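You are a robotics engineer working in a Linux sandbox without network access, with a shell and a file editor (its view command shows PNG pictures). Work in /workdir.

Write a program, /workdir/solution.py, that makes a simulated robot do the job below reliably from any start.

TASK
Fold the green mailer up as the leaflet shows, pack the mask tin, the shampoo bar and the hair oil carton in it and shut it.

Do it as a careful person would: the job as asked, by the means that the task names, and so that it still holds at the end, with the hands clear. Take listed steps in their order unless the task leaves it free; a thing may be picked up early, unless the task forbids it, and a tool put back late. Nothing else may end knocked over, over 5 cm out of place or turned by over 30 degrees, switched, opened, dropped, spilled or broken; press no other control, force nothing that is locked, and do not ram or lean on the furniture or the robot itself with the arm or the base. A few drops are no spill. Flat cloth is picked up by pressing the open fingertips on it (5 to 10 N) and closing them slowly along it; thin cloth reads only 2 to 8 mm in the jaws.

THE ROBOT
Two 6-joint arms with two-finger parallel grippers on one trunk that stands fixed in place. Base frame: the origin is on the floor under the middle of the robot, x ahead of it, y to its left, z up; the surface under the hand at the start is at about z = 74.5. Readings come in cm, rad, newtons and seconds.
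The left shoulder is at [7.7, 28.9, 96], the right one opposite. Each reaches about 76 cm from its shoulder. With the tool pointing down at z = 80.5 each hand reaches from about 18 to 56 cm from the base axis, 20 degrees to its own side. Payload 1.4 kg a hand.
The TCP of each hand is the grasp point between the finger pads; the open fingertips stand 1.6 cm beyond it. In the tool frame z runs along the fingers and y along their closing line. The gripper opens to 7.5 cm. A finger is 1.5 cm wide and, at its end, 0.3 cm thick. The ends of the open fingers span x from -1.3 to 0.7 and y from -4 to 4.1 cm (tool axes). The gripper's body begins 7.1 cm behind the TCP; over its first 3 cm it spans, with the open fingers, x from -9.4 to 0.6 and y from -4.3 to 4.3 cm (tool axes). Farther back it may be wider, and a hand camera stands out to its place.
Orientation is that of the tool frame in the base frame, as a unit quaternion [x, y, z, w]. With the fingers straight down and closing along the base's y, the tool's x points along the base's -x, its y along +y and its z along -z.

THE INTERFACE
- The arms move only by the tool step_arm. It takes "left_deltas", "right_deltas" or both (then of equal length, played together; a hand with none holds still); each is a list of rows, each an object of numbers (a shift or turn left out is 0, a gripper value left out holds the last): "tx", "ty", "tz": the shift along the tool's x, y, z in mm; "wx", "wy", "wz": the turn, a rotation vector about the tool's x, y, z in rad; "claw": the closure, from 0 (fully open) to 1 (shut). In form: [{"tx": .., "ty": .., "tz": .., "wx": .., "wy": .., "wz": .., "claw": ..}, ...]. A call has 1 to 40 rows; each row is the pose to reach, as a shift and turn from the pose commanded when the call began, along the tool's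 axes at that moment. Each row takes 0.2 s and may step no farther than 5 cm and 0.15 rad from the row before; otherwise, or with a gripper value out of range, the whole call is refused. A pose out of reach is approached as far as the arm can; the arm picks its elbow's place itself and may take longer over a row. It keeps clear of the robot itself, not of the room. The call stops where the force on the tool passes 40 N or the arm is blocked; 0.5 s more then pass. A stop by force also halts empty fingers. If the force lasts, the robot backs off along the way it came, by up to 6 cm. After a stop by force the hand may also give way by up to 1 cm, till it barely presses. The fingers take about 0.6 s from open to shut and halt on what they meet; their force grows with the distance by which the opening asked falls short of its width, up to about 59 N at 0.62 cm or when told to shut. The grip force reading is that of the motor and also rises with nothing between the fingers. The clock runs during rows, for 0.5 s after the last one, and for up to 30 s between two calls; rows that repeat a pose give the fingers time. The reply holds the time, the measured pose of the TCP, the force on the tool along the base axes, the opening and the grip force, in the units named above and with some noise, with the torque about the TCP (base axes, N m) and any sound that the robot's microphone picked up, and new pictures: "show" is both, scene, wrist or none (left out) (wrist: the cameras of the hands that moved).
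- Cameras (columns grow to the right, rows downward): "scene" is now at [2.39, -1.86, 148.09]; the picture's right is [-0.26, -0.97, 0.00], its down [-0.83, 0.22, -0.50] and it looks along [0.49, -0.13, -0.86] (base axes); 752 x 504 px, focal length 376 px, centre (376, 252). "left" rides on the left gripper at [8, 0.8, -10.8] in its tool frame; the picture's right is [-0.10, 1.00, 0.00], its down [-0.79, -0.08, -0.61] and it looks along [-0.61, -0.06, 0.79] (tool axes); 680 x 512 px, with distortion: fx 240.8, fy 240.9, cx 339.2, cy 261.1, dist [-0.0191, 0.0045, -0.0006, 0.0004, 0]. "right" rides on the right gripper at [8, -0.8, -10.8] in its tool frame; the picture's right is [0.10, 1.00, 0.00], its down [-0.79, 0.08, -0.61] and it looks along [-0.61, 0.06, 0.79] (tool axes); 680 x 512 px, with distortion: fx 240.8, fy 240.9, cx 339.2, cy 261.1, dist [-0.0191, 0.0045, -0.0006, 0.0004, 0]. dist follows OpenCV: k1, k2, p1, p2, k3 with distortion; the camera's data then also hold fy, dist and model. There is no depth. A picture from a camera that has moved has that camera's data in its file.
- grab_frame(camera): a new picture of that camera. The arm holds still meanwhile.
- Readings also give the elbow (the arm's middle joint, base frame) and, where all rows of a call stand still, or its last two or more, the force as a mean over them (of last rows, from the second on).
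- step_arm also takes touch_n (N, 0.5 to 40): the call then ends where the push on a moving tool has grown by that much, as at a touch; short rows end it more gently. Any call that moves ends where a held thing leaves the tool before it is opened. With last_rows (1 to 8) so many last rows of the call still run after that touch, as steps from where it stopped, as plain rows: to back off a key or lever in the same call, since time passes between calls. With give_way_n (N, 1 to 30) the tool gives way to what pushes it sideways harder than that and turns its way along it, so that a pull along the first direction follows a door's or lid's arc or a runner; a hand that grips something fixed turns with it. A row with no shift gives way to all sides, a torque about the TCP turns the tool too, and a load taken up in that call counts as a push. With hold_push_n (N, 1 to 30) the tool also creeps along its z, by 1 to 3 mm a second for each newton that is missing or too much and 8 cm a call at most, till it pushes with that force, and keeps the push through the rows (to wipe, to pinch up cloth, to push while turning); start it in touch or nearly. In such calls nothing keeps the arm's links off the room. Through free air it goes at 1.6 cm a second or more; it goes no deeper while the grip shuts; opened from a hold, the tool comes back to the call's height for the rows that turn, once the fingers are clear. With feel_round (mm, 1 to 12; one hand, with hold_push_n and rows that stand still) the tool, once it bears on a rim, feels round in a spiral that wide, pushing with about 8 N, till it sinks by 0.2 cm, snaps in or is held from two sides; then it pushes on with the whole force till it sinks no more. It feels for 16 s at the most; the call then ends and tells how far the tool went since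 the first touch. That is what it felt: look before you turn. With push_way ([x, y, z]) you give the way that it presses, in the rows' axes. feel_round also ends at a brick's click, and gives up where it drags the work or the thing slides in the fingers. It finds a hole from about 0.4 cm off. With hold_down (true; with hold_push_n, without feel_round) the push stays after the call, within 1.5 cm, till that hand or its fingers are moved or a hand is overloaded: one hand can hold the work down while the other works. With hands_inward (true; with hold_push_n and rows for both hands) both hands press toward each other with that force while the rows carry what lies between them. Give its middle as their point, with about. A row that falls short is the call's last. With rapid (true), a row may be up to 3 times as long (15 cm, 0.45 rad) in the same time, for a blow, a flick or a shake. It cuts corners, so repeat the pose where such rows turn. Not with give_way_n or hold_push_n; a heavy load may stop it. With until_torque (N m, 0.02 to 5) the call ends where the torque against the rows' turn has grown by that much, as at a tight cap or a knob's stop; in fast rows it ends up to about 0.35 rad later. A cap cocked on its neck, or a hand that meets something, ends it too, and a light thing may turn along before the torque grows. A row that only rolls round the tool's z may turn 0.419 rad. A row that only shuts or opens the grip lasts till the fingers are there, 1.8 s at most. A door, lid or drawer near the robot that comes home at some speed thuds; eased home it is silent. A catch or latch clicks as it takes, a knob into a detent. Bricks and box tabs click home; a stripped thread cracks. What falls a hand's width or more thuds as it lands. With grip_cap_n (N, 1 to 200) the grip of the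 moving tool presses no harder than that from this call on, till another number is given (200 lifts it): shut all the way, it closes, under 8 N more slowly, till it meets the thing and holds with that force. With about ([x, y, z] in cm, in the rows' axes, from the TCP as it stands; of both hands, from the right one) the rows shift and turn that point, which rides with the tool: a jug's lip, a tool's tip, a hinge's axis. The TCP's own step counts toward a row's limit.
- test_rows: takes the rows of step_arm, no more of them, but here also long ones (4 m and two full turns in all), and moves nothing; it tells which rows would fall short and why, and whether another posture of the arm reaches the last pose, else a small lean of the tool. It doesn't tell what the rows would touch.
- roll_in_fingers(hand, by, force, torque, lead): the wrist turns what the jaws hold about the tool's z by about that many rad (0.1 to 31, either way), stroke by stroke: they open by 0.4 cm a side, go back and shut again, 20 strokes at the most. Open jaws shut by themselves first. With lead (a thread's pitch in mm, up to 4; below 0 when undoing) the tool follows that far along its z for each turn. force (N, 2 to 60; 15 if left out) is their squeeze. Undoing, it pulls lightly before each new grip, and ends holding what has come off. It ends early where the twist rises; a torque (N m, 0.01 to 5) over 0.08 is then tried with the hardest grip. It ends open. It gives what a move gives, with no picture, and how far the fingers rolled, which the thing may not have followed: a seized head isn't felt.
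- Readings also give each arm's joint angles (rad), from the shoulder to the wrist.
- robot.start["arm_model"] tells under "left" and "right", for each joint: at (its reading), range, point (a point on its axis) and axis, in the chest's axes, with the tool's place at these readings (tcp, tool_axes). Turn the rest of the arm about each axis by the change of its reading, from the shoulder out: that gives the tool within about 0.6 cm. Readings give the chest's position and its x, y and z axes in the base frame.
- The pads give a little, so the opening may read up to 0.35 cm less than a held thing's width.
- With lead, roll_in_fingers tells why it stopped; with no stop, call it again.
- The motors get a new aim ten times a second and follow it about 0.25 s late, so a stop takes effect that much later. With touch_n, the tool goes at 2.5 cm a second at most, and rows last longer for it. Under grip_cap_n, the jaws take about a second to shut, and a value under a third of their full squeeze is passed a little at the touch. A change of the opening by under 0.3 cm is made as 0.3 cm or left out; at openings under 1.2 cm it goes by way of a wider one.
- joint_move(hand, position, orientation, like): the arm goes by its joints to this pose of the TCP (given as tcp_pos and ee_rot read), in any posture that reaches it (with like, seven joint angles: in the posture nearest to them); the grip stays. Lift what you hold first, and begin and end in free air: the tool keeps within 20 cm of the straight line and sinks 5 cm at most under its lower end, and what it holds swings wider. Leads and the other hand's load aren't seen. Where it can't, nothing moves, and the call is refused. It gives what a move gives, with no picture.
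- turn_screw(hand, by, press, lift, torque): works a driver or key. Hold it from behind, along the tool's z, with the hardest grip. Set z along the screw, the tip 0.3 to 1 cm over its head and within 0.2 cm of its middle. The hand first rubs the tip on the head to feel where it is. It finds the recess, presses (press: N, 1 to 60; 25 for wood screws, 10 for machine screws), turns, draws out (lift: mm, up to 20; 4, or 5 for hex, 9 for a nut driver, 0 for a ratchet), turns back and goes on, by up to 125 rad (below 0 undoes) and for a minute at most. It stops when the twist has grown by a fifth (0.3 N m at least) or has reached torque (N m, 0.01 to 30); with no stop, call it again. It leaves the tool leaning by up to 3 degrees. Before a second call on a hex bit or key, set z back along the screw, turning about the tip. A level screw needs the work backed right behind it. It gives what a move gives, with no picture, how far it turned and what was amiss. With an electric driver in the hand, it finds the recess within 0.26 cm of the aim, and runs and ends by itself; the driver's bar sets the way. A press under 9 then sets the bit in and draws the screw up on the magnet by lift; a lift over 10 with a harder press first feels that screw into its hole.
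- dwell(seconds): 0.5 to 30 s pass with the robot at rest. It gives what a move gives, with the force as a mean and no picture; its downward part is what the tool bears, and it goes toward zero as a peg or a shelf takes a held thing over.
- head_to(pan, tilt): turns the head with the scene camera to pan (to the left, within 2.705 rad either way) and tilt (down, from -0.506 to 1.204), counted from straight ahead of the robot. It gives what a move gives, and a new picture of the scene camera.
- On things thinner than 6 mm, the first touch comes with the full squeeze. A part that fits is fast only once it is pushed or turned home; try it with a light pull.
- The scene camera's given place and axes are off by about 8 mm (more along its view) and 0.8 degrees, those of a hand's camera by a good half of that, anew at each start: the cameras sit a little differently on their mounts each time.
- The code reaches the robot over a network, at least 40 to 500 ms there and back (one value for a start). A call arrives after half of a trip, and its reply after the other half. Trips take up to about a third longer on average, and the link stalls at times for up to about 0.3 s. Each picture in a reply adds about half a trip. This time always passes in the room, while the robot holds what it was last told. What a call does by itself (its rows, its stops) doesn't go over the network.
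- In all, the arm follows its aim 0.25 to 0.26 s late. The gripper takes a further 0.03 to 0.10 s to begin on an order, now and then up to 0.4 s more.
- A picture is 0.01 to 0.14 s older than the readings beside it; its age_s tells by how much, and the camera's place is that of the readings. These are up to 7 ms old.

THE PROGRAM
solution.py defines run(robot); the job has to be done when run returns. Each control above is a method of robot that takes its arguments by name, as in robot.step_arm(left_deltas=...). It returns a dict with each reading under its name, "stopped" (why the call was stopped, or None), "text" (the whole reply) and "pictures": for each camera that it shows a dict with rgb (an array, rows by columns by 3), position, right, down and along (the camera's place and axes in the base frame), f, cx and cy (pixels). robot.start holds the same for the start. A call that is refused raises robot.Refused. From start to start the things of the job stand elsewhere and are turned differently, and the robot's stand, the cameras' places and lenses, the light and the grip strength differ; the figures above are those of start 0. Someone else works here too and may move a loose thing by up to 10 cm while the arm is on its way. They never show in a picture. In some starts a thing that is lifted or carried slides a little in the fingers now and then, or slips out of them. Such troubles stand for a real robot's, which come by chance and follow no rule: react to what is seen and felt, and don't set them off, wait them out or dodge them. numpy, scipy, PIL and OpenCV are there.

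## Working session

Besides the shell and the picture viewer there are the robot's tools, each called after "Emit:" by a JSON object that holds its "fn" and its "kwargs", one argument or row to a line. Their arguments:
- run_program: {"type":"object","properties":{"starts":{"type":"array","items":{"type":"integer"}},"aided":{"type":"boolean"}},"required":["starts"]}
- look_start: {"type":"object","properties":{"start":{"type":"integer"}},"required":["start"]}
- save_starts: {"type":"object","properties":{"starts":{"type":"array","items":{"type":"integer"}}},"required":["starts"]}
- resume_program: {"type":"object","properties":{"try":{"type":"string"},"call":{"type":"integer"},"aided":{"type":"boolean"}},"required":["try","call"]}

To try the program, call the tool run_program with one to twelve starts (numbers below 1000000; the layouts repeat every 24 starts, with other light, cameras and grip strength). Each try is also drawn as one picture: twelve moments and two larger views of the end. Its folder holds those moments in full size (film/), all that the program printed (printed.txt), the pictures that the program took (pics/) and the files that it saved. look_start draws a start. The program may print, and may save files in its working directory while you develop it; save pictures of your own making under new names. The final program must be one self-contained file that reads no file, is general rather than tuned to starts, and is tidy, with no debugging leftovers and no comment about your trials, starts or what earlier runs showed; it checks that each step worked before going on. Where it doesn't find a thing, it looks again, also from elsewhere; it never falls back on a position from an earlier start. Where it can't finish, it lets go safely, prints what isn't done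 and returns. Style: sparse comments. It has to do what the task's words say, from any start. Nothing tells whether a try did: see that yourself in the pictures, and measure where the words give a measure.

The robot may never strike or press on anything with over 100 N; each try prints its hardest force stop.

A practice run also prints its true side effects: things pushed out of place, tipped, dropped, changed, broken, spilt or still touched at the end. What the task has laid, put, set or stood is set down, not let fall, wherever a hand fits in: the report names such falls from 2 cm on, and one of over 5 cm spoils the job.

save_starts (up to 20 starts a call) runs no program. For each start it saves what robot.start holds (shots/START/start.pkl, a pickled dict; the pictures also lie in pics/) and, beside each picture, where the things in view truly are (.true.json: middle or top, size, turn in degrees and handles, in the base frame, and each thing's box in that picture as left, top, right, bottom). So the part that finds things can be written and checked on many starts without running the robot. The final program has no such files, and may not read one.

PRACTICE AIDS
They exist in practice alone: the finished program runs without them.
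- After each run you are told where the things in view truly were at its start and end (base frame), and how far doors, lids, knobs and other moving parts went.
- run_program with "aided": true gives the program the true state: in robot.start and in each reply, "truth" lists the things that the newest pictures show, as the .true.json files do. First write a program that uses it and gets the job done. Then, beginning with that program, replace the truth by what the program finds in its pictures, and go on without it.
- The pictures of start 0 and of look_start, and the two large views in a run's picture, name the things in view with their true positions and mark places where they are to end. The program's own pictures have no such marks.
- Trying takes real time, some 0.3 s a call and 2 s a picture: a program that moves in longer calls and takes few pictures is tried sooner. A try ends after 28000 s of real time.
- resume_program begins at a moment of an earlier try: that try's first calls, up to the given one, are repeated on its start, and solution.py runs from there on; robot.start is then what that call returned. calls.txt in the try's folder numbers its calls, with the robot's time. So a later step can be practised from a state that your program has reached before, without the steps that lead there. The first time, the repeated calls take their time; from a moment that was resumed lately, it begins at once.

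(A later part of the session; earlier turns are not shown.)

```bash
cd /workdir && cat dev/a_base.py dev/b_mailer.py
```

```text
import re
from functools import cached_property
from itertools import product

import numpy as np
import cv2
from scipy.ndimage import gaussian_filter1d, map_coordinates
from scipy.spatial import cKDTree
from scipy.spatial.transform import Rotation as Rot

# Lengths are in cm and angles in degrees, except for joint angles (rad).
HANDS = ('left', 'right')
SIDE = {'left': 1, 'right': -1}
OTHER = {'left': 'right', 'right': 'left'}
EX, EY, EZ = np.eye(3)
DOWN = np.diag([-1.0, 1.0, -1.0])
TABLE = 74.5
TIP = 1.65


class Trouble(Exception):
    """A step cannot go on."""


class Moved(Trouble):
    """What a hand was about to touch is no longer where it was seen."""


def unit(v):
    return np.asarray(v, float) / np.linalg.norm(v)


def sind(deg):
    return np.sin(np.radians(deg))


def cosd(deg):
    return np.cos(np.radians(deg))


def rot(axis, deg):
    return cv2.Rodrigues(unit(axis) * np.radians(deg))[0]


def rotvec(R):
    return Rot.from_matrix(R).as_rotvec()


def pose(p, R=None):
    T = np.eye(4)
    T[:3, 3] = p
    if R is not None:
        T[:3, :3] = R
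    return T


def small(x):
    return pose(x[:3], cv2.Rodrigues(np.radians(np.asarray(x[3:6], float)))[0])


def inv(T):
    return pose(-T[:3, :3].T @ T[:3, 3], T[:3, :3].T)


def apply(T, pts):
    return np.asarray(pts, float) @ T[:3, :3].T + T[:3, 3]


def gap(A, B):
    return np.linalg.norm(A[:3, 3] - B[:3, 3]), np.degrees(np.linalg.norm(rotvec(A[:3, :3].T @ B[:3, :3])))


def near(A, B, distance, angle):
    return gap(A, B)[0] < distance and gap(A, B)[1] < angle


def blend(A, B, s):
    w = rotvec(A[:3, :3].T @ B[:3, :3])
    return pose(A[:3, 3] + s * (B[:3, 3] - A[:3, 3]), A[:3, :3] @ cv2.Rodrigues(s * w)[0])


def shifted(T, d):
    return pose(T[:3, 3] + d, T[:3, :3])


def heading(T):
    return np.degrees(np.arctan2(T[1, 0], T[0, 0]))


def wrap(deg):
    return (deg + 180) % 360 - 180


# ---------------------------------------------------------------- kinematics

LIMITS = np.array([[-2.58, 3.01], [-1.53, 2.05], [0.035, 3.05], [-1.535, 1.535], [0.035, 3.1], [-2.059, 2.059]])
STIFFNESS = np.array([80, 80, 80, 10, 10, 10.0])
FRICTION = np.radians([0.16, 0.37, 0.24, 0.29, 0.32, 0.21])
UPPER, FORE, FORE_BEND = 26.4, np.hypot(24.5, 6.0), np.arctan2(6.0, 24.5)


def joints(hand, T):
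    """Joint angles for a tool pose, and the room to the nearest limit (rad; below 0 it is out of reach)."""
    s = SIDE[hand]
    w = apply(T, [-4.4, 0, -16.63]) - [6, 30 * s, 96]
    a = np.arctan2(w[1], w[0])
    R = rot(EZ, -np.degrees(a)) @ T[:3, :3]
    z = R[:, 2]
    yaw, pitch = np.arcsin(np.clip(z[1], -1, 1)), np.arctan2(-z[2], z[0])
    r, h = np.hypot(w[0], w[1]) - 2 - 7.4 * np.cos(pitch), w[2] + 7.4 * np.sin(pitch)
    d = np.hypot(r, h)
    bend = np.arccos(np.clip((d * d - UPPER ** 2 - FORE ** 2) / (2 * UPPER * FORE), -1, 1))
    q2 = np.arctan2(r, h) - np.arctan2(FORE * np.sin(bend), UPPER + FORE * np.cos(bend))
    q3 = bend + FORE_BEND
    y = (rot(EY, np.degrees(pitch)) @ rot(EZ, np.degrees(yaw))).T @ R[:, 1]
    q = np.array([-s * a, q2, q3, pitch - q2 - q3 + np.pi / 2, np.pi / 2 + s * yaw, -s * np.arctan2(y[2], y[1])])
    return q, min((q - LIMITS[:, 0]).min(), (LIMITS[:, 1] - q).min(), (UPPER + FORE - 0.5 - d) / 10)


def chain(hand, q):
    """The tool's pose for joint angles (or a stack of them), with a point on each joint and its axis."""
    s = SIDE[hand]
    spots = np.array([[6, 0, 96], [8, 0, 96], [8, 0, 122.4], [32.5, 0, 128.4], [39.9, 0, 128.4], [39.9, 0, 128.4]]) + [0, 30 * s, 0]
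    T, points, axes = np.tile(np.eye(4), q.shape[:-1] + (1, 1)), [], []
    for p, a, angle in zip(spots, (-s * EZ, EY, EY, EY, s * EZ, -s * EX), (q - np.array([0, 0, 1, 0, 1, 0]) * np.pi / 2).T):
        points.append(T[..., :3, :3] @ p + T[..., :3, 3])
        axes.append(T[..., :3, :3] @ a)
        K = np.array([[0, -a[2], a[1], 0], [a[2], 0, -a[0], 0], [-a[1], a[0], 0, 0], [0, 0, 0, 0]])
        K[:3, 3] = -K[:3, :3] @ p
        T = T @ (np.eye(4) + np.multiply.outer(np.sin(angle), K) + np.multiply.outer(1 - np.cos(angle), K @ K))
    return T @ pose([56.53, 30 * s, 124], np.column_stack([-EZ, EY, EX])), np.array(points), np.array(axes)


def weight_torques(hand, q):
    T, p, axes = chain(hand, q)
    centres = np.array([p[0], (p[1] + p[2]) / 2, (p[2] + p[3]) / 2, (p[3] + p[4]) / 2, p[4], apply(T, [-3.5, 0, -10])])
    kg = np.array([0, 1.4, 1.0, 0.45, 0.4, 0.7])
    return np.array([np.cross(kg[i:] @ (centres[i:] - p[i]), -0.0981 * EZ) @ axes[i] for i in range(6)])


def capsules(hand, T, width):
    _, p, axes = chain(hand, joints(hand, T)[0])
    up, w, camera = axes[4] * SIDE[hand], width / 2, [8, 0.8 * SIDE[hand], -10.8]
    in_tool = [([-4.4, 0, -10], [-4.4, 0, -17], 3.3), (camera, camera, 2.2), (camera, [-2, 0, -12.3], 0.8),
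               ([-8, -3, -8], [-8, 3, -8], 1.6), ([-0.8, -3, -8], [-0.8, 3, -8], 1.6)]
    for s in (1, -1):
        in_tool += [([-8, 3 * s, -8], [-0.8, 3 * s, -8], 1.6), ([-8, s * (w + 1.4), -5.8], [-0.8, s * (w + 1.4), -5], 1.5),
                    ([0, s * w, 1.2], [-0.5, s * (w + 1.2), -4], 0.7), ([-0.3, s * w, 1], [-5, s * (w + 1.2), -4], 0.7)]
    parts = [(*apply(T, [a, b]), r) for a, b, r in in_tool]
    parts += [(p[4], p[4] + 7 * up, 3.8), (p[3] - 1.5 * axes[3], p[3] + 1.5 * axes[3], 4), (p[2], p[3], 4)]
    return [np.array(column) for column in zip(*parts)]


def arm_gap(one, two):
    """The least distance between two sets of capsules."""
    a, u, b, v = one[0][:, None], (one[1] - one[0])[:, None], two[0][None], (two[1] - two[0])[None]
    uu, vv, uv = (u * u).sum(-1) + 1e-9, (v * v).sum(-1) + 1e-9, (u * v).sum(-1)
    ur, vr = (u * (a - b)).sum(-1), (v * (a - b)).sum(-1)
    s = np.clip((uv * vr - ur * vv) / (uu * vv - uv * uv + 1e-9), 0, 1)
    t = np.clip((uv * s + vr) / vv, 0, 1)
    s = np.clip((uv * t - ur) / uu, 0, 1)
    return (np.linalg.norm(a - b + u * s[..., None] - v * t[..., None], axis=-1) - one[2][:, None] - two[2][None]).min()


def gripper_gaps(T, width, points):
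    """The distance of each point from a gripper's wedge-shaped fingers and its body."""
    x, y, z = apply(inv(T), points).T
    side = np.abs(y) - width / 2
    ramp = z - np.interp(x, [-9.4, -8, -6, -4, -2, -0.55], [-5.1, -4.8, -3.7, -2, 0, TIP])
    flare = side - np.interp(z, [-4, -2, 0, TIP], [2.7, 1.5, 0.6, 0.2])
    fingers = np.max([z - TIP, -7.1 - z, x - 0.55, -9.4 - x, 0.7 * ramp, -side, 0.9 * flare], axis=0)
    return np.minimum(fingers, np.max([z + 7.1, -10.1 - z, x - 0.6, -9.4 - x, np.abs(y) - 4.3], axis=0))


def point_gaps(T, width, parts, points):
    a, b, r = (column[[0, 1, 2, -3, -2, -1]] for column in parts)
    u, d = b - a, points[:, None] - a
    s = np.clip((d * u).sum(-1) / ((u * u).sum(-1) + 1e-9), 0, 1)
    return np.minimum(gripper_gaps(T, width, points), (np.linalg.norm(d - s[..., None] * u, axis=-1) - r).min(1))


def slab_gap(parts):
    """The least distance of the capsules from the robot's own top plate."""
    P = np.linspace(parts[0], parts[1], 5)
    return (np.hypot(np.maximum(P[..., 0] - 14.5, 0), np.maximum(P[..., 2] - 89.3, 0)) - parts[2]).min()


def lowest(parts):
    return (np.minimum(parts[0][:, 2], parts[1][:, 2]) - parts[2]).min()


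def read_pose(reply, hand):
    return pose(reply[hand + '_tcp_pos'], Rot.from_quat(reply[hand + '_ee_rot']).as_matrix())


class Calibration:
    """What lies between readings and truth: joint offsets, sag under load, and the seats of camera and shoulder."""
    PRIOR = np.r_[np.zeros(6), 0, 0.03, 0.06, 0.4, 0.4, 0.1, np.zeros(12)]
    SPREAD = np.r_[1, 1, 1, 3, 3, 3, 0.01, 0.04, 0.05, 0.15, 0.15, 0.05, [0.35] * 3, [0.3] * 3, 0.15, 0.15, 0.15, 0.7, 0.7, 0.01]

    def __init__(self, hand):
        self.hand, self.x, self.frame = hand, self.PRIOR.copy(), np.eye(4)

    def slip(self, torques, slack):
        play = 0.1 * np.tanh(torques / 0.05 - 1.5 * slack / FRICTION)
        return np.radians(self.x[:6] + self.x[6:12] * torques + play)

    def seat(self):
        return small(self.x[12:18])

    def stand(self):
        shoulder = pose([6, 30 * SIDE[self.hand], 96])
        return self.frame @ shoulder @ small(self.x[18:]) @ inv(shoulder)


# ---------------------------------------------------------------- the mailer
# Its frame: origin in the middle of the base panel's board, x to its right end, y to the lid, z up.

HALF_BOARD = 0.15


def lying(x, y, yaw, z=0.0):
    return pose([x, y, TABLE + HALF_BOARD + z], rot(EZ, yaw))


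def both_halves(half):
    return half + [(-x, y) for x, y in half[::-1]]


def panel_table():
    """For each panel of the flat blank: its parent, a point on its crease, the way out from that, and its outline."""
    table = {
        'base': (None, (0, 0), EX, both_halves([(9.82, -5.65), (9.82, 5.65)])),
        'front': ('base', (0, -5.65), -EY, both_halves([(0.01, -11.05), (0.9, -11.95), (9.5, -11.95), (9.5, -5.65)])),
        'back': ('base', (0, 5.65), EY, both_halves([(9.5, 5.65), (9.5, 11.96)])),
        'lid': ('back', (0, 11.96), EY, both_halves([(8.7, 11.96), (8.7, 22.9)])),
        'tuck': ('lid', (0, 22.9), EY, both_halves([(8.28, 22.9), (8.28, 26.47), (8.11, 27.33), (7.62, 28.06), (6.89, 28.55), (6.03, 28.72)]))}
    ear = [(9.5, 6.0), (14.77, 6.0), (14.77, 10.2), (12.14, 11.68), (9.5, 11.68)]
    for s in (1, -1):
        for name, parent, outline in (
                ('front ear', 'front', [(x, -y) for x, y in ear[::-1]]), ('back ear', 'back', ear),
                ('outer', 'base', [(9.82, -5.82), (16.13, -5.82), (16.13, 5.82), (9.82, 5.82)]),
                ('top', ('outer', s), [(16.13, -5.6), (16.82, -5.4), (16.82, 5.4), (16.13, 5.6)]),
                ('inner', ('top', s), [(16.82, -5.39), (23, -5.1), (23, 5.1), (16.82, 5.39)]),
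                ('wing', 'lid', [(8.7, 12.1), (10, 12.55), (11, 13.11), (12, 13.99), (13, 15.18), (14.14, 16.91), (14.14, 20.46), (8.7, 22.39)])):
            table[name, s] = parent, (s * outline[0][0], 0), s * EX, [(s * x, y) for x, y in outline[::s]]
    return {name: (parent, np.r_[spot, 0], out, np.c_[outline, np.zeros(len(outline))]) for name, (parent, spot, out, outline) in table.items()}


def along_outline(outline, spacing):
    """Points along a closed outline, and the way that it runs at each."""
    points, ways = [], []
    for a, b in zip(outline, np.roll(outline, -1, axis=0)):
        n = int(np.ceil(np.linalg.norm(b - a) / spacing))
        points += list(a + (np.arange(n)[:, None] + 0.5) / n * (b - a))
        ways += [unit(b - a)] * n
    return np.array(points), np.array(ways)


def covering(outline):
    grid = np.mgrid[-23:23:1.2, -12:29:1.2].reshape(2, -1).T
    inside = [cv2.pointPolygonTest(outline[:, :2].astype(np.float32), p, False) > 0 for p in grid.tolist()]
    return np.r_[outline, along_outline(outline, 0.6)[0], np.c_[grid, np.zeros(len(grid))][inside]]


PANELS = panel_table()
COVER = {name: covering(panel[3]) for name, panel in PANELS.items()}


class Mailer:
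    """The mailer's pose M and the angle by which each panel is folded against its parent."""

    def __init__(self, M, angle=()):
        self.M, self.angle = M, {**dict.fromkeys(PANELS, 0.0), **dict(angle)}

    def folded(self, changes):
        return Mailer(self.M, {**self.angle, **changes})

    def locked(self, s):
        return all(self.angle[name, s] > 75 for name in ('outer', 'top', 'inner'))

    def play(self, name):
        """By how much a crease's angle is likely to differ from what is expected."""
        if isinstance(name, tuple) and name[0] != 'wing' and self.locked(name[1]):
            return 0.5
        return 0.7 if abs(self.angle[name]) < 4 else 8

    def frames(self):
        """What takes each panel from the flat blank to where it is, in the mailer's frame."""
        out = {None: np.eye(4)}
        for name, (parent, spot, way, _) in PANELS.items():
            R = rot((way[1], -way[0], 0), self.angle[name])
            out[name] = out[parent] @ pose(spot - R @ spot, R)
        return out

    def point(self, name, x, y, z=0.0):
        return apply(self.frames()[name], (x, y, z))

    def normal(self, name):
        return self.frames()[name][:3, 2]

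    def cloud(self, names=PANELS):
        frames = self.frames()
        return np.vstack([apply(self.M @ frames[name], COVER[name]) for name in names])
```

Emit:
{"fn": "run_program", "kwargs": {
  "starts": [19,15,20,0,2,16,5,12],
  "aided": true
}}

```text
start 19: the program ran to its end; ended at 1072 s after 519 calls; force stops 1, the hardest at 40 N; side effects: none; picture: runs/060_start19/film.png
truly, at the start (base frame, cm): green mailer middle [46.1, -0.7, 74.6], turned -76.0 degrees; mask tin middle [65.2, -27.9, 75.7], turned 84.0 degrees; green mailer inside top [46.5, -0.6, 74.8], turned -76.0 degrees; shampoo bar middle [36.1, 26.1, 75.5], turned 105.0 degrees; hair oil carton middle [75.9, 14.9, 75.6], turned 178.0 degrees; green mailer left inner wall middle [41.5, 18.6, 74.6], turned to 0.0 degrees (shut 90.0, open 0.0); green mailer left wall top middle [42.3, 15.3, 74.6], turned to 0.0 degrees (shut 90.0, open 0.0); green mailer right front ear middle [40.5, -14.4, 74.6], turned to -0.0 degrees (shut 90.0, open 0.0); green mailer left front ear middle [34.9, 8.9, 74.6], turned to -0.0 degrees (shut 90.0, open 0.0); green mailer left outer wall middle [43.1, 11.9, 74.6], turned to -0.0 degrees (shut 90.0, open 0.0); green mailer front wall middle [37.6, -2.8, 74.6], turned to 0.0 degrees (shut 90.0, open 0.0); green mailer left back ear middle [51.8, 13.0, 74.6], turned to 0.0 degrees (shut 90.0, open 0.0); green mailer right outer wall middle [49.2, -13.4, 74.6], turned to -0.0 degrees (shut 90.0, open 0.0); green mailer right wall top middle [50.0, -16.7, 74.6], turned to 0.0 degrees (shut 90.0, open 0.0); green mailer right inner wall middle [50.8, -20.1, 74.6], turned to 0.0 degrees (shut 90.0, open 0.0); green mailer right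 back ear middle [57.4, -10.3, 74.6], turned to 0.0 degrees (shut 90.0, open 0.0)
truly, at the end (base frame, cm): green mailer middle [43.5, -0.5, 74.6], turned -90.0 degrees; mask tin middle [44.0, 2.2, 76.0], turned 84.0 degrees; green mailer inside top [43.9, -0.5, 74.8], turned -90.0 degrees; shampoo bar middle [43.8, -3.9, 75.8], turned 90.0 degrees; hair oil carton middle [68.5, 16.4, 75.7], turned -10.0 degrees; green mailer left lid wing middle [49.3, 10.5, 86.5], turned to -0.3 degrees (shut 90.0, open 0.0); green mailer right lid wing middle [49.2, -11.5, 86.5], turned to 0.2 degrees (shut 90.0, open 0.0); green mailer left wall top middle [43.6, 9.0, 81.0], turned to 90.1 degrees (shut 90.0, open 0.0); green mailer right wall top middle [43.5, -10.0, 81.0], turned to 87.5 degrees (shut 90.0, open 0.0); green mailer left outer wall middle [43.6, 9.4, 77.8], turned to 89.6 degrees (shut 90.0, open 0.0); green mailer tuck flap middle [49.2, -0.5, 94.7], turned to 0.3 degrees (shut 90.0, open 0.0); green mailer left inner wall middle [43.6, 8.7, 77.9], turned to 89.3 degrees (shut 90.0, open 0.0); green mailer right outer wall middle [43.5, -10.3, 77.8], turned to 89.6 degrees (shut 90.0, open 0.0); green mailer right inner wall middle [43.5, -9.6, 77.9], turned to 91.9 degrees (shut 90.0, open 0.0); green mailer lid middle [49.2, -0.5, 86.4], turned to 0.8 degrees (shut 90.0, open 0.0); green mailer front wall middle [37.9, -0.5, 77.8], turned to 89.3 degrees (shut 90.0, open 0.0)
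truly, parts that move: green mailer left inner wall turns from 90 (shut) to 0 (open) degrees: 0 at the start, 0 to 109.9 on the way, 89.3 at the end; green mailer left wall top turns from 90 (shut) to 0 (open) degrees: 0 at the start, 0 to 97.9 on the way, 90.1 at the end; green mailer right front ear turns from 90 (shut) to 0 (open) degrees: -0 at the start, -0 to 166.9 on the way, 89.5 at the end; green mailer left front ear turns from 90 (shut) to 0 (open) degrees: -0 at the start, -0 to 162.2 on the way, 89.5 at the end; green mailer left outer wall turns from 90 (shut) to 0 (open) degrees: -0 at the start, -0 to 90.4 on the way, 89.6 at the end; green mailer front wall turns from 90 (shut) to 0 (open) degrees: 0 at the start, 0 to 103.5 on the way, 89.3 at the end; green mailer left back ear turns from 90 (shut) to 0 (open) degrees: 0 at the start, -2.6 to 144.3 on the way, 89.5 at the end; green mailer right outer wall turns from 90 (shut) to 0 (open) degrees: -0 at the start, -0 to 90.4 on the way, 89.6 at the end

start 15: the program ran to its end; ended at 1285 s after 565 calls; force stops 0; side effects: none; picture: runs/060_start15/film.png
truly, at the start (base frame, cm): green mailer middle [48.5, 4.2, 74.6], turned -62.0 degrees; mask tin middle [47.4, -20.6, 75.7], turned -39.0 degrees; green mailer inside top [48.8, 4.3, 74.8], turned -62.0 degrees; shampoo bar middle [48.9, 31.9, 75.5], turned 123.0 degrees; hair oil carton middle [69.4, 33.8, 75.6], turned 67.0 degrees; green mailer front wall middle [40.7, 0.1, 74.6], turned to 0.0 degrees (shut 90.0, open 0.0); green mailer right front ear middle [46.4, -10.5, 74.6], turned to -0.0 degrees (shut 90.0, open 0.0); green mailer left inner wall middle [39.2, 21.8, 74.6], turned to 0.0 degrees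 (shut 90.0, open 0.0); green mailer left wall top middle [40.8, 18.8, 74.6], turned to 0.0 degrees (shut 90.0, open 0.0); green mailer left outer wall middle [42.4, 15.7, 74.6], turned to -0.0 degrees (shut 90.0, open 0.0); green mailer left front ear middle [35.2, 10.8, 74.6], turned to -0.0 degrees (shut 90.0, open 0.0); green mailer right outer wall middle [54.5, -7.4, 74.6], turned to -0.0 degrees (shut 90.0, open 0.0); green mailer left back ear middle [50.6, 18.8, 74.6], turned to 0.0 degrees (shut 90.0, open 0.0); green mailer right wall top middle [56.1, -10.5, 74.6], turned to 0.0 degrees (shut 90.0, open 0.0); green mailer right inner wall middle [57.7, -13.5, 74.6], turned to 0.0 degrees (shut 90.0, open 0.0); green mailer left lid wing middle [58.9, 22.0, 74.6], turned to 0.0 degrees (shut 90.0, open 0.0)
truly, at the end (base frame, cm): green mailer left wall top middle [44.6, 12.8, 81.0], turned to 89.7 degrees (shut 90.0, open 0.0); green mailer left outer wall middle [44.6, 13.1, 77.8], turned to 89.6 degrees (shut 90.0, open 0.0); green mailer left lid wing middle [44.6, 11.9, 78.4], turned to 90.6 degrees (shut 90.0, open 0.0); green mailer left inner wall middle [44.6, 12.4, 77.9], turned to 89.6 degrees (shut 90.0, open 0.0); green mailer right wall top middle [43.9, -6.3, 81.0], turned to 89.7 degrees (shut 90.0, open 0.0); green mailer right outer wall middle [43.9, -6.6, 77.8], turned to 89.6 degrees (shut 90.0, open 0.0); green mailer lid middle [44.3, 3.2, 80.7], turned to 91.2 degrees (shut 90.0, open 0.0); green mailer right inner wall middle [43.9, -5.9, 77.9], turned to 89.7 degrees (shut 90.0, open 0.0); green mailer right lid wing middle [44.0, -5.3, 78.4], turned to 93.8 degrees (shut 90.0, open 0.0); green mailer front wall middle [38.6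, 3.4, 77.8], turned to 89.2 degrees (shut 90.0, open 0.0); green mailer back wall middle [49.8, 3.1, 77.8], turned to 91.2 degrees (shut 90.0, open 0.0)
truly, parts that move: green mailer front wall turns from 90 (shut) to 0 (open) degrees: 0 at the start, 0 to 103.4 on the way, 89.2 at the end; green mailer right front ear turns from 90 (shut) to 0 (open) degrees: -0 at the start, -0.1 to 160.6 on the way, 89.5 at the end; green mailer left inner wall turns from 90 (shut) to 0 (open) degrees: 0 at the start, 0 to 104.4 on the way, 89.6 at the end; green mailer left wall top turns from 90 (shut) to 0 (open) degrees: 0 at the start, 0 to 98 on the way, 89.7 at the end; green mailer left outer wall turns from 90 (shut) to 0 (open) degrees: -0 at the start, -0.9 to 90.4 on the way, 89.6 at the end; green mailer left front ear turns from 90 (shut) to 0 (open) degrees: -0 at the start, -0 to 157.3 on the way, 89.5 at the end; green mailer right outer wall turns from 90 (shut) to 0 (open) degrees: -0 at the start, -0 to 90.4 on the way, 89.6 at the end; green mailer left back ear turns from 90 (shut) to 0 (open) degrees: 0 at the start, -2.3 to 145 on the way, 89.5 at the end

start 20: the program ran to its end; ended at 1335 s after 551 calls; force stops 0; side effects: mailer flap is still touched; picture: runs/060_start20/film.png
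truly, at the start (base frame, cm): green mailer middle [45.3, -9.3, 74.6], turned -178.0 degrees; mask tin middle [45.7, -48.8, 75.7], turned -178.0 degrees; green mailer inside top [45.3, -9.7, 74.8], turned -178.0 degrees; shampoo bar middle [52.6, 21.5, 75.5], turned 30.0 degrees; hair oil carton middle [36.5, 28.7, 75.6], turned 93.0 degrees; green mailer right back ear middle [33.7, -18.4, 74.6], turned to 0.0 degrees (shut 90.0, open 0.0); green mailer right front ear middle [32.9, -1.1, 74.6], turned to -0.0 degrees (shut 90.0, open 0.0); green mailer right lid wing middle [35.0, -27.2, 74.6], turned to 0.0 degrees (shut 90.0, open 0.0); green mailer right outer wall middle [32.3, -9.8, 74.6], turned to -0.0 degrees (shut 90.0, open 0.0); green mailer right wall top middle [28.8, -10.0, 74.6], turned to 0.0 degrees (shut 90.0, open 0.0); green mailer back wall middle [45.6, -18.1, 74.6], turned to -0.0 degrees (shut 90.0, open 0.0); green mailer lid middle [46.0, -26.7, 74.6], turned to -0.0 degrees (shut 90.0, open 0.0); green mailer right inner wall middle [25.4, -10.1, 74.6], turned to 0.0 degrees (shut 90.0, open 0.0); green mailer front wall middle [44.9, -0.5, 74.6], turned to 0.0 degrees (shut 90.0, open 0.0); green mailer tuck flap middle [46.4, -35.0, 74.6], turned to -0.0 degrees (shut 90.0, open 0.0); green mailer left lid wing middle [57.0, -26.3, 74.6], turned to 0.0 degrees (shut 90.0, open 0.0)
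truly, at the end (base frame, cm): green mailer middle [41.9, 0.0, 74.6], turned -89.0 degrees; mask tin middle [42.2, 4.7, 76.0], turned -87.0 degrees; green mailer inside top [42.3, 0.0, 74.8], turned -89.0 degrees; shampoo bar middle [42.4, -4.8, 75.8], turned 97.0 degrees; hair oil carton middle [42.3, -0.3, 75.9], turned 92.0 degrees; green mailer left front ear middle [38.6, 9.5, 77.7], turned to 89.5 degrees (shut 90.0, open 0.0); green mailer left wall top middle [41.7, 9.5, 81.0], turned to 90.3 degrees (shut 90.0, open 0.0); green mailer tuck flap middle [45.5, 0.1, 93.8], turned to 48.5 degrees (shut 90.0, open 0.0); green mailer left outer wall middle [41.7, 9.9, 77.8], turned to 89.6 degrees (shut 90.0, open 0.0); green mailer left inner wall middle [41.7, 9.1, 77.8], turned to 89.0 degrees (shut 90.0, open 0.0); green mailer right lid wing middle [45.4, -8.6, 86.5], turned to 89.7 degrees (shut 90.0, open 0.0); green mailer left lid wing middle [45.1, 8.7, 86.5], turned to 91.3 degrees (shut 90.0, open 0.0); green mailer front wall middle [36.2, -0.1, 77.8], turned to 89.3 degrees (shut 90.0, open 0.0); green mailer lid middle [47.6, 0.1, 86.4], turned to 0.6 degrees (shut 90.0, open 0.0); green mailer right wall top middle [42.1, -9.5, 81.0], turned to 83.3 degrees (shut 90.0, open 0.0); green mailer back wall middle [47.6, 0.1, 77.8], turned to 89.7 degrees (shut 90.0, open 0.0)
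truly, parts that move: green mailer right back ear turns from 90 (shut) to 0 (open) degrees: 0 at the start, -2.2 to 147.6 on the way, 89.5 at the end; green mailer right front ear turns from 90 (shut) to 0 (open) degrees: -0 at the start, -0 to 159 on the way, 89.5 at the end; green mailer right lid wing turns from 90 (shut) to 0 (open) degrees: 0 at the start, 0 to 156 on the way, 89.7 at the end; green mailer right outer wall turns from 90 (shut) to 0 (open) degrees: -0 at the start, -0 to 90.4 on the way, 89.6 at the end; green mailer right wall top turns from 90 (shut) to 0 (open) degrees: 0 at the start, -0.3 to 98.1 on the way, 83.3 at the end; green mailer back wall turns from 90 (shut) to 0 (open) degrees: -0 at the start, -0.3 to 135.6 on the way, 89.7 at the end; green mailer lid turns from 90 (shut) to 0 (open) degrees: -0 at the start, -8.4 to 11 on the way, 0.6 at the end; green mailer right inner wall turns from 90 (shut) to 0 (open) degrees: 0 at the start, 0 to 106.1 on the way, 96 at the end

start 0: the program ran to its end; ended at 1306 s after 540 calls; force stops 0; side effects: none; picture: runs/060_start0/film.png
truly, at the start (base frame, cm): green mailer middle [48.2, -8.5, 74.6], turned -40.0 degrees; mask tin middle [39.2, -44.5, 75.7], turned -125.0 degrees; green mailer inside top [48.5, -8.2, 74.8], turned -40.0 degrees; shampoo bar middle [41.8, 23.9, 75.5], turned -8.0 degrees; hair oil carton middle [67.3, 26.2, 75.6], turned 138.0 degrees; green mailer left inner wall middle [33.0, 4.4, 74.6], turned to 0.0 degrees (shut 90.0, open 0.0); green mailer left wall top middle [35.6, 2.1, 74.6], turned to 0.0 degrees (shut 90.0, open 0.0); green mailer left outer wall middle [38.3, -0.1, 74.6], turned to -0.0 degrees (shut 90.0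, open 0.0); green mailer left back ear middle [44.7, 5.8, 74.6], turned to 0.0 degrees (shut 90.0, open 0.0); green mailer left front ear middle [33.5, -7.4, 74.6], turned to -0.0 degrees (shut 90.0, open 0.0); green mailer front wall middle [42.5, -15.2, 74.6], turned to 0.0 degrees (shut 90.0, open 0.0); green mailer left lid wing middle [51.1, 11.9, 74.6], turned to 0.0 degrees (shut 90.0, open 0.0); green mailer back wall middle [53.9, -1.8, 74.6], turned to -0.0 degrees (shut 90.0, open 0.0); green mailer right front ear middle [51.7, -22.9, 74.6], turned to -0.0 degrees (shut 90.0, open 0.0); green mailer lid middle [59.5, 4.7, 74.6], turned to -0.0 degrees (shut 90.0, open 0.0); green mailer right outer wall middle [58.1, -17.0, 74.6], turned to -0.0 degrees (shut 90.0, open 0.0)
truly, at the end (base frame, cm): green mailer right wall top middle [42.0, -9.4, 81.0], turned to 87.2 degrees (shut 90.0, open 0.0); green mailer left wall top middle [42.6, 9.7, 81.0], turned to 89.6 degrees (shut 90.0, open 0.0); green mailer right outer wall middle [42.0, -9.7, 77.8], turned to 89.6 degrees (shut 90.0, open 0.0); green mailer right lid wing middle [42.1, -8.5, 78.4], turned to 90.6 degrees (shut 90.0, open 0.0); green mailer right inner wall middle [42.0, -9.0, 77.9], turned to 92.2 degrees (shut 90.0, open 0.0); green mailer left outer wall middle [42.6, 10.0, 77.8], turned to 89.6 degrees (shut 90.0, open 0.0); green mailer left lid wing middle [42.6, 8.7, 78.4], turned to 93.6 degrees (shut 90.0, open 0.0); green mailer left inner wall middle [42.5, 9.3, 77.9], turned to 89.7 degrees (shut 90.0, open 0.0); green mailer lid middle [42.3, 0.1, 80.7], turned to 91.2 degrees (shut 90.0, open 0.0); green mailer front wall middle [36.6, 0.3, 77.8], turned to 89.2 degrees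 (shut 90.0, open 0.0); green mailer back wall middle [47.9, 0.0, 77.8], turned to 91.2 degrees (shut 90.0, open 0.0)
truly, parts that move: green mailer left inner wall turns from 90 (shut) to 0 (open) degrees: 0 at the start, 0 to 106.1 on the way, 89.7 at the end; green mailer left wall top turns from 90 (shut) to 0 (open) degrees: 0 at the start, 0 to 98.1 on the way, 89.6 at the end; green mailer left outer wall turns from 90 (shut) to 0 (open) degrees: -0 at the start, -0 to 90.4 on the way, 89.6 at the end; green mailer left back ear turns from 90 (shut) to 0 (open) degrees: 0 at the start, -3 to 145.3 on the way, 89.5 at the end; green mailer left front ear turns from 90 (shut) to 0 (open) degrees: -0 at the start, -0 to 158.4 on the way, 89.5 at the end; green mailer front wall turns from 90 (shut) to 0 (open) degrees: 0 at the start, 0 to 104.2 on the way, 89.2 at the end; green mailer left lid wing turns from 90 (shut) to 0 (open) degrees: 0 at the start, -0.2 to 160.4 on the way, 93.6 at the end; green mailer back wall turns from 90 (shut) to 0 (open) degrees: -0 at the start, -0.3 to 136.1 on the way, 91.2 at the end

start 2: the program ran to its end; ended at 1284 s after 583 calls; force stops 0; side effects: none; picture: runs/060_start2/film.png
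truly, at the start (base frame, cm): green mailer middle [40.9, 1.0, 74.6], turned -97.0 degrees; mask tin middle [43.0, -30.6, 75.7], turned 51.0 degrees; green mailer inside top [41.3, 0.9, 74.8], turned -97.0 degrees; shampoo bar middle [54.7, 24.4, 75.5], turned -137.0 degrees; hair oil carton middle [68.3, 25.6, 75.6], turned 74.0 degrees; green mailer right front ear middle [30.9, -9.9, 74.6], turned to -0.0 degrees (shut 90.0, open 0.0); green mailer right outer wall middle [39.4, -11.9, 74.6], turned to -0.0 degrees (shut 90.0, open 0.0); green mailer right wall top middle [39.0, -15.4, 74.6], turned to 0.0 degrees (shut 90.0, open 0.0); green mailer right inner wall middle [38.6, -18.8, 74.6], turned to 0.0 degrees (shut 90.0, open 0.0); green mailer front wall middle [32.2, 2.0, 74.6], turned to 0.0 degrees (shut 90.0, open 0.0); green mailer right back ear middle [48.1, -11.9, 74.6], turned to 0.0 degrees (shut 90.0, open 0.0); green mailer back wall middle [49.6, 0.0, 74.6], turned to -0.0 degrees (shut 90.0, open 0.0); green mailer right lid wing middle [57.0, -12.0, 74.6], turned to 0.0 degrees (shut 90.0, open 0.0); green mailer left front ear middle [33.7, 13.9, 74.6], turned to -0.0 degrees (shut 90.0, open 0.0); green mailer left outer wall middle [42.4, 13.9, 74.6], turned to -0.0 degrees (shut 90.0, open 0.0); green mailer lid middle [58.2, -1.0, 74.6], turned to -0.0 degrees (shut 90.0, open 0.0)
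truly, at the end (base frame, cm): green mailer right wall top middle [38.7, -9.7, 81.0], turned to 88.1 degrees (shut 90.0, open 0.0); green mailer left wall top middle [40.3, 9.3, 81.0], turned to 87.9 degrees (shut 90.0, open 0.0); green mailer right outer wall middle [38.7, -10.0, 77.8], turned to 89.6 degrees (shut 90.0, open 0.0); green mailer right lid wing middle [38.9, -8.7, 78.4], turned to 94.8 degrees (shut 90.0, open 0.0); green mailer right inner wall middle [38.8, -9.3, 77.9], turned to 91.3 degrees (shut 90.0, open 0.0); green mailer left outer wall middle [40.3, 9.6, 77.8], turned to 89.6 degrees (shut 90.0, open 0.0); green mailer left lid wing middle [40.3, 8.3, 78.4], turned to 94.1 degrees (shut 90.0, open 0.0); green mailer left inner wall middle [40.3, 8.9, 77.9], turned to 91.4 degrees (shut 90.0, open 0.0); green mailer lid middle [39.6, -0.2, 80.7], turned to 91.3 degrees (shut 90.0, open 0.0); green mailer front wall middle [33.8, 0.2, 77.8], turned to 89.3 degrees (shut 90.0, open 0.0)
truly, parts that move: green mailer right front ear turns from 90 (shut) to 0 (open) degrees: -0 at the start, -0.1 to 160.6 on the way, 89.5 at the end; green mailer right outer wall turns from 90 (shut) to 0 (open) degrees: -0 at the start, -0 to 90.4 on the way, 89.6 at the end; green mailer right wall top turns from 90 (shut) to 0 (open) degrees: 0 at the start, -0.3 to 98.1 on the way, 88.1 at the end; green mailer right inner wall turns from 90 (shut) to 0 (open) degrees: 0 at the start, 0 to 109.1 on the way, 91.3 at the end; green mailer front wall turns from 90 (shut) to 0 (open) degrees: 0 at the start, 0 to 103.8 on the way, 89.3 at the end; green mailer right back ear turns from 90 (shut) to 0 (open) degrees: 0 at the start, -2.7 to 151.8 on the way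, 89.5 at the end; green mailer back wall turns from 90 (shut) to 0 (open) degrees: -0 at the start, -0.2 to 135.9 on the way, 91.1 at the end; green mailer right lid wing turns from 90 (shut) to 0 (open) degrees: 0 at the start, 0 to 164.1 on the way, 94.8 at the end

start 16: the program ran to its end; ended at 1012 s after 368 calls; force stops 0; side effects: none; picture: runs/060_start16/film.png
truly, at the start (base frame, cm): green mailer middle [36.3, -6.9, 74.6], turned -26.0 degrees; mask tin middle [26.1, -22.7, 75.7], turned -88.0 degrees; green mailer inside top [36.5, -6.5, 74.8], turned -26.0 degrees; shampoo bar middle [36.5, 32.2, 75.5], turned 129.0 degrees; hair oil carton middle [52.9, 36.6, 75.6], turned -48.0 degrees; green mailer front wall middle [32.5, -14.8, 74.6], turned to 0.0 degrees (shut 90.0, open 0.0); green mailer left lid wing middle [34.0, 13.7, 74.6], turned to 0.0 degrees (shut 90.0, open 0.0); green mailer left front ear middle [21.8, -9.4, 74.6], turned to -0.0 degrees (shut 90.0, open 0.0); green mailer left outer wall middle [24.6, -1.2, 74.6], turned to -0.0 degrees (shut 90.0, open 0.0); green mailer tuck flap middle [47.5, 16.3, 74.6], turned to -0.0 degrees (shut 90.0, open 0.0); green mailer lid middle [43.9, 8.8, 74.6], turned to -0.0 degrees (shut 90.0, open 0.0); green mailer left back ear middle [29.3, 6.2, 74.6], turned to 0.0 degrees (shut 90.0, open 0.0); green mailer right front ear middle [43.4, -19.9, 74.6], turned to -0.0 degrees (shut 90.0, open 0.0); green mailer back wall middle [40.2, 1.1, 74.6], turned to -0.0 degrees (shut 90.0, open 0.0); green mailer left wall top middle [21.5, 0.3, 74.6], turned to -0.0 degrees (shut 90.0, open 0.0); green mailer right outer wall middle [48.0, -12.5, 74.6], turned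 to -0.0 degrees (shut 90.0, open 0.0)
truly, at the end (base frame, cm): green mailer middle [41.9, 2.8, 74.6], turned -88.0 degrees; mask tin middle [26.1, -22.7, 75.7], turned -88.0 degrees; green mailer inside top [42.3, 2.8, 74.8], turned -88.0 degrees; shampoo bar middle [34.3, 45.2, 75.5], turned 118.0 degrees; hair oil carton middle [47.8, 46.2, 75.6], turned -68.0 degrees; green mailer right wall top middle [42.2, -6.7, 81.0], turned to 88.1 degrees (shut 90.0, open 0.0); green mailer right outer wall middle [42.2, -7.0, 77.8], turned to 89.6 degrees (shut 90.0, open 0.0); green mailer right inner wall middle [42.2, -6.3, 77.9], turned to 91.2 degrees (shut 90.0, open 0.0); green mailer right lid wing middle [48.1, -8.0, 86.5], turned to 0.0 degrees (shut 90.0, open 0.0); green mailer front wall middle [36.2, 2.6, 77.8], turned to 89.3 degrees (shut 90.0, open 0.0); green mailer lid middle [47.8, 3.0, 86.4], turned to 0.0 degrees (shut 90.0, open 0.0); green mailer back wall middle [47.6, 3.0, 77.8], turned to 88.9 degrees (shut 90.0, open 0.0); green mailer tuck flap middle [48.0, 3.0, 94.7], turned to -0.9 degrees (shut 90.0, open 0.0); green mailer left wall top middle [41.6, 12.3, 81.0], turned to 89.0 degrees (shut 90.0, open 0.0); green mailer left inner wall middle [41.6, 12.0, 77.9], turned to 90.3 degrees (shut 90.0, open 0.0); green mailer left outer wall middle [41.6, 12.7, 77.8], turned to 89.6 degrees (shut 90.0, open 0.0)
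truly, parts that move: green mailer front wall turns from 90 (shut) to 0 (open) degrees: 0 at the start, 0 to 103.6 on the way, 89.3 at the end; green mailer left lid wing turns from 90 (shut) to 0 (open) degrees: 0 at the start, 0 to 0 on the way, -0 at the end; green mailer left front ear turns from 90 (shut) to 0 (open) degrees: -0 at the start, -0 to 158.5 on the way, 89.5 at the end; green mailer left outer wall turns from 90 (shut) to 0 (open) degrees: -0 at the start, -0 to 90.4 on the way, 89.6 at the end; green mailer tuck flap turns from 90 (shut) to 0 (open) degrees: -0 at the start, -1.3 to 1.1 on the way, -0.9 at the end; green mailer lid turns from 90 (shut) to 0 (open) degrees: -0 at the start, -0.1 to 11 on the way, 0 at the end; green mailer left back ear turns from 90 (shut) to 0 (open) degrees: 0 at the start, -3.8 to 148 on the way, 89.5 at the end; green mailer right front ear turns from 90 (shut) to 0 (open) degrees: -0 at the start, -0 to 157.7 on the way, 89.5 at the end

start 5: the program ran to its end; ended at 1318 s after 578 calls; force stops 0; side effects: none; picture: runs/060_start5/film.png
truly, at the start (base frame, cm): green mailer middle [49.5, -0.8, 74.6], turned 62.0 degrees; mask tin middle [36.8, -29.1, 75.7], turned 46.0 degrees; green mailer inside top [49.1, -0.6, 74.8], turned 62.0 degrees; shampoo bar middle [55.4, 28.6, 75.5], turned -99.0 degrees; hair oil carton middle [39.6, 31.1, 75.6], turned 40.0 degrees; green mailer right lid wing middle [39.1, 17.1, 74.6], turned to 0.0 degrees (shut 90.0, open 0.0); green mailer left back ear middle [36.3, -7.4, 74.6], turned to 0.0 degrees (shut 90.0, open 0.0); green mailer left lid wing middle [28.9, -2.4, 74.6], turned to 0.0 degrees (shut 90.0, open 0.0); green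 mailer left wall top middle [41.8, -15.4, 74.6], turned to 0.0 degrees (shut 90.0, open 0.0); green mailer left outer wall middle [43.5, -12.3, 74.6], turned to -0.0 degrees (shut 90.0, open 0.0); green mailer left inner wall middle [40.3, -18.4, 74.6], turned to 0.0 degrees (shut 90.0, open 0.0); green mailer right back ear middle [47.4, 13.9, 74.6], turned to 0.0 degrees (shut 90.0, open 0.0); green mailer tuck flap middle [26.7, 11.1, 74.6], turned to -0.0 degrees (shut 90.0, open 0.0); green mailer lid middle [34.0, 7.3, 74.6], turned to -0.0 degrees (shut 90.0, open 0.0); green mailer back wall middle [41.7, 3.3, 74.6], turned to -0.0 degrees (shut 90.0, open 0.0); green mailer left front ear middle [51.6, -15.4, 74.6], turned to -0.0 degrees (shut 90.0, open 0.0)
truly, at the end (base frame, cm): green mailer left wall top middle [41.7, 12.4, 81.0], turned to 89.9 degrees (shut 90.0, open 0.0); green mailer right wall top middle [41.9, -6.6, 80.9], turned to 90.9 degrees (shut 90.0, open 0.0); green mailer left outer wall middle [41.7, 12.7, 77.8], turned to 89.6 degrees (shut 90.0, open 0.0); green mailer left lid wing middle [41.8, 11.6, 78.4], turned to 89.1 degrees (shut 90.0, open 0.0); green mailer left inner wall middle [41.7, 12.0, 77.9], turned to 89.5 degrees (shut 90.0, open 0.0); green mailer right outer wall middle [41.9, -7.0, 77.8], turned to 89.6 degrees (shut 90.0, open 0.0); green mailer right lid wing middle [42.0, -5.7, 78.4], turned to 92.2 degrees (shut 90.0, open 0.0); green mailer right inner wall middle [41.9, -6.2, 77.8], turned to 88.5 degrees (shut 90.0, open 0.0); green mailer lid middle [41.8, 2.9, 80.7], turned to 91.2 degrees (shut 90.0, open 0.0); green mailer front wall middle [36.1, 2.8, 77.8], turned to 89.2 degrees (shut 90.0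, open 0.0); green mailer back wall middle [47.4, 3.0, 77.8], turned to 91.2 degrees (shut 90.0, open 0.0)
truly, parts that move: green mailer right lid wing turns from 90 (shut) to 0 (open) degrees: 0 at the start, 0 to 156.9 on the way, 92.2 at the end; green mailer left back ear turns from 90 (shut) to 0 (open) degrees: 0 at the start, -2.1 to 147 on the way, 89.5 at the end; green mailer left lid wing turns from 90 (shut) to 0 (open) degrees: 0 at the start, 0 to 155.6 on the way, 89.1 at the end; green mailer left wall top turns from 90 (shut) to 0 (open) degrees: 0 at the start, 0 to 98.2 on the way, 89.9 at the end; green mailer left outer wall turns from 90 (shut) to 0 (open) degrees: -0 at the start, -0 to 90.4 on the way, 89.6 at the end; green mailer left inner wall turns from 90 (shut) to 0 (open) degrees: 0 at the start, 0 to 109.2 on the way, 89.5 at the end; green mailer right back ear turns from 90 (shut) to 0 (open) degrees: 0 at the start, -2.1 to 149.8 on the way, 89.5 at the end; green mailer tuck flap turns from 90 (shut) to 0 (open) degrees: -0 at the start, -0 to 130.9 on the way, 88.4 at the end

start 12: the program ran to its end; ended at 881 s after 379 calls; force stops 1, the hardest at 40 N; side effects: none; picture: runs/060_start12/film.png
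truly, at the start (base frame, cm): green mailer middle [39.8, -6.8, 74.6], turned -137.0 degrees; mask tin middle [37.5, -36.4, 75.7], turned 110.0 degrees; green mailer inside top [40.1, -7.1, 74.8], turned -137.0 degrees; shampoo bar middle [30.3, 17.2, 75.5], turned 12.0 degrees; hair oil carton middle [43.0, 27.8, 75.6], turned -85.0 degrees; green mailer right back ear middle [36.8, -21.3, 74.6], turned to 0.0 degrees (shut 90.0, open 0.0); green mailer right outer wall middle [30.2, -15.6, 74.6], turned to -0.0 degrees (shut 90.0, open 0.0); green mailer right wall top middle [27.7, -18.0, 74.6], turned to 0.0 degrees (shut 90.0, open 0.0); green mailer right inner wall middle [25.1, -20.3, 74.6], turned to 0.0 degrees (shut 90.0, open 0.0); green mailer left front ear middle [42.8, 7.7, 74.6], turned to -0.0 degrees (shut 90.0, open 0.0); green mailer front wall middle [33.9, -0.3, 74.6], turned to 0.0 degrees (shut 90.0, open 0.0); green mailer right lid wing middle [43.5, -27.1, 74.6], turned to 0.0 degrees (shut 90.0, open 0.0); green mailer back wall middle [45.8, -13.3, 74.6], turned to -0.0 degrees (shut 90.0, open 0.0); green mailer right front ear middle [25.1, -8.5, 74.6], turned to -0.0 degrees (shut 90.0, open 0.0); green mailer lid middle [51.6, -19.6, 74.6], turned to -0.0 degrees (shut 90.0, open 0.0); green mailer left outer wall middle [49.4, 2.0, 74.6], turned to -0.0 degrees (shut 90.0, open 0.0)
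truly, at the end (base frame, cm): green mailer middle [40.9, -7.8, 74.6], turned -3.0 degrees; mask tin middle [45.8, -44.6, 75.7], turned 99.0 degrees; green mailer inside top [40.9, -7.4, 74.8], turned -3.0 degrees; shampoo bar middle [34.5, 42.2, 75.5], turned 113.0 degrees; hair oil carton middle [48.0, 42.3, 75.6], turned -74.0 degrees; green mailer left front ear middle [28.4, -15.8, 74.8], turned to 0.1 degrees (shut 90.0, open 0.0); green mailer front wall middle [40.4, -16.6, 74.8], turned to 2.4 degrees (shut 90.0, open 0.0); green mailer tuck flap middle [42.4, 17.9, 74.7], turned to -0.0 degrees (shut 90.0, open 0.0); green mailer left lid wing middle [30.9, 10.3, 74.7], turned to 0.0 degrees (shut 90.0, open 0.0); green mailer lid middle [41.9, 9.6, 74.7], turned to -0.0 degrees (shut 90.0, open 0.0); green mailer left outer wall middle [27.9, -7.1, 74.7], turned to 0.0 degrees (shut 90.0, open 0.0); green mailer left wall top middle [24.4, -6.9, 74.7], turned to 0.2 degrees (shut 90.0, open 0.0); green mailer left inner wall middle [21.0, -6.7, 74.7], turned to -0.0 degrees (shut 90.0, open 0.0); green mailer left back ear middle [29.4, 1.5, 74.7], turned to 0.5 degrees (shut 90.0, open 0.0); green mailer right front ear middle [52.4, -17.1, 74.8], turned to 0.0 degrees (shut 90.0, open 0.0); green mailer back wall middle [41.4, 1.0, 74.7], turned to 0.0 degrees (shut 90.0, open 0.0)
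truly, parts that move: green mailer right back ear turns from 90 (shut) to 0 (open) degrees: 0 at the start, 0 to 0.2 on the way, 0.2 at the end; green mailer right outer wall turns from 90 (shut) to 0 (open) degrees: -0 at the start, -0 to 0.3 on the way, 0.1 at the end; green mailer right wall top turns from 90 (shut) to 0 (open) degrees: 0 at the start, -0.2 to 0.2 on the way, -0.2 at the end; green mailer right inner wall turns from 90 (shut) to 0 (open) degrees: 0 at the start, 0 to 0.2 on the way, 0 at the end; green mailer left front ear turns from 90 (shut) to 0 (open) degrees: -0 at the start, -0 to 0.1 on the way, 0.1 at the end; green mailer front wall turns from 90 (shut) to 0 (open) degrees: 0 at the start, 0 to 2.5 on the way, 2.4 at the end; green mailer right lid wing turns from 90 (shut) to 0 (open) degrees: 0 at the start, 0 to 0.2 on the way, 0.1 at the end; green mailer back wall turns from 90 (shut) to 0 (open) degrees: -0 at the start, -0 to 0.1 on the way, 0 at the end
```

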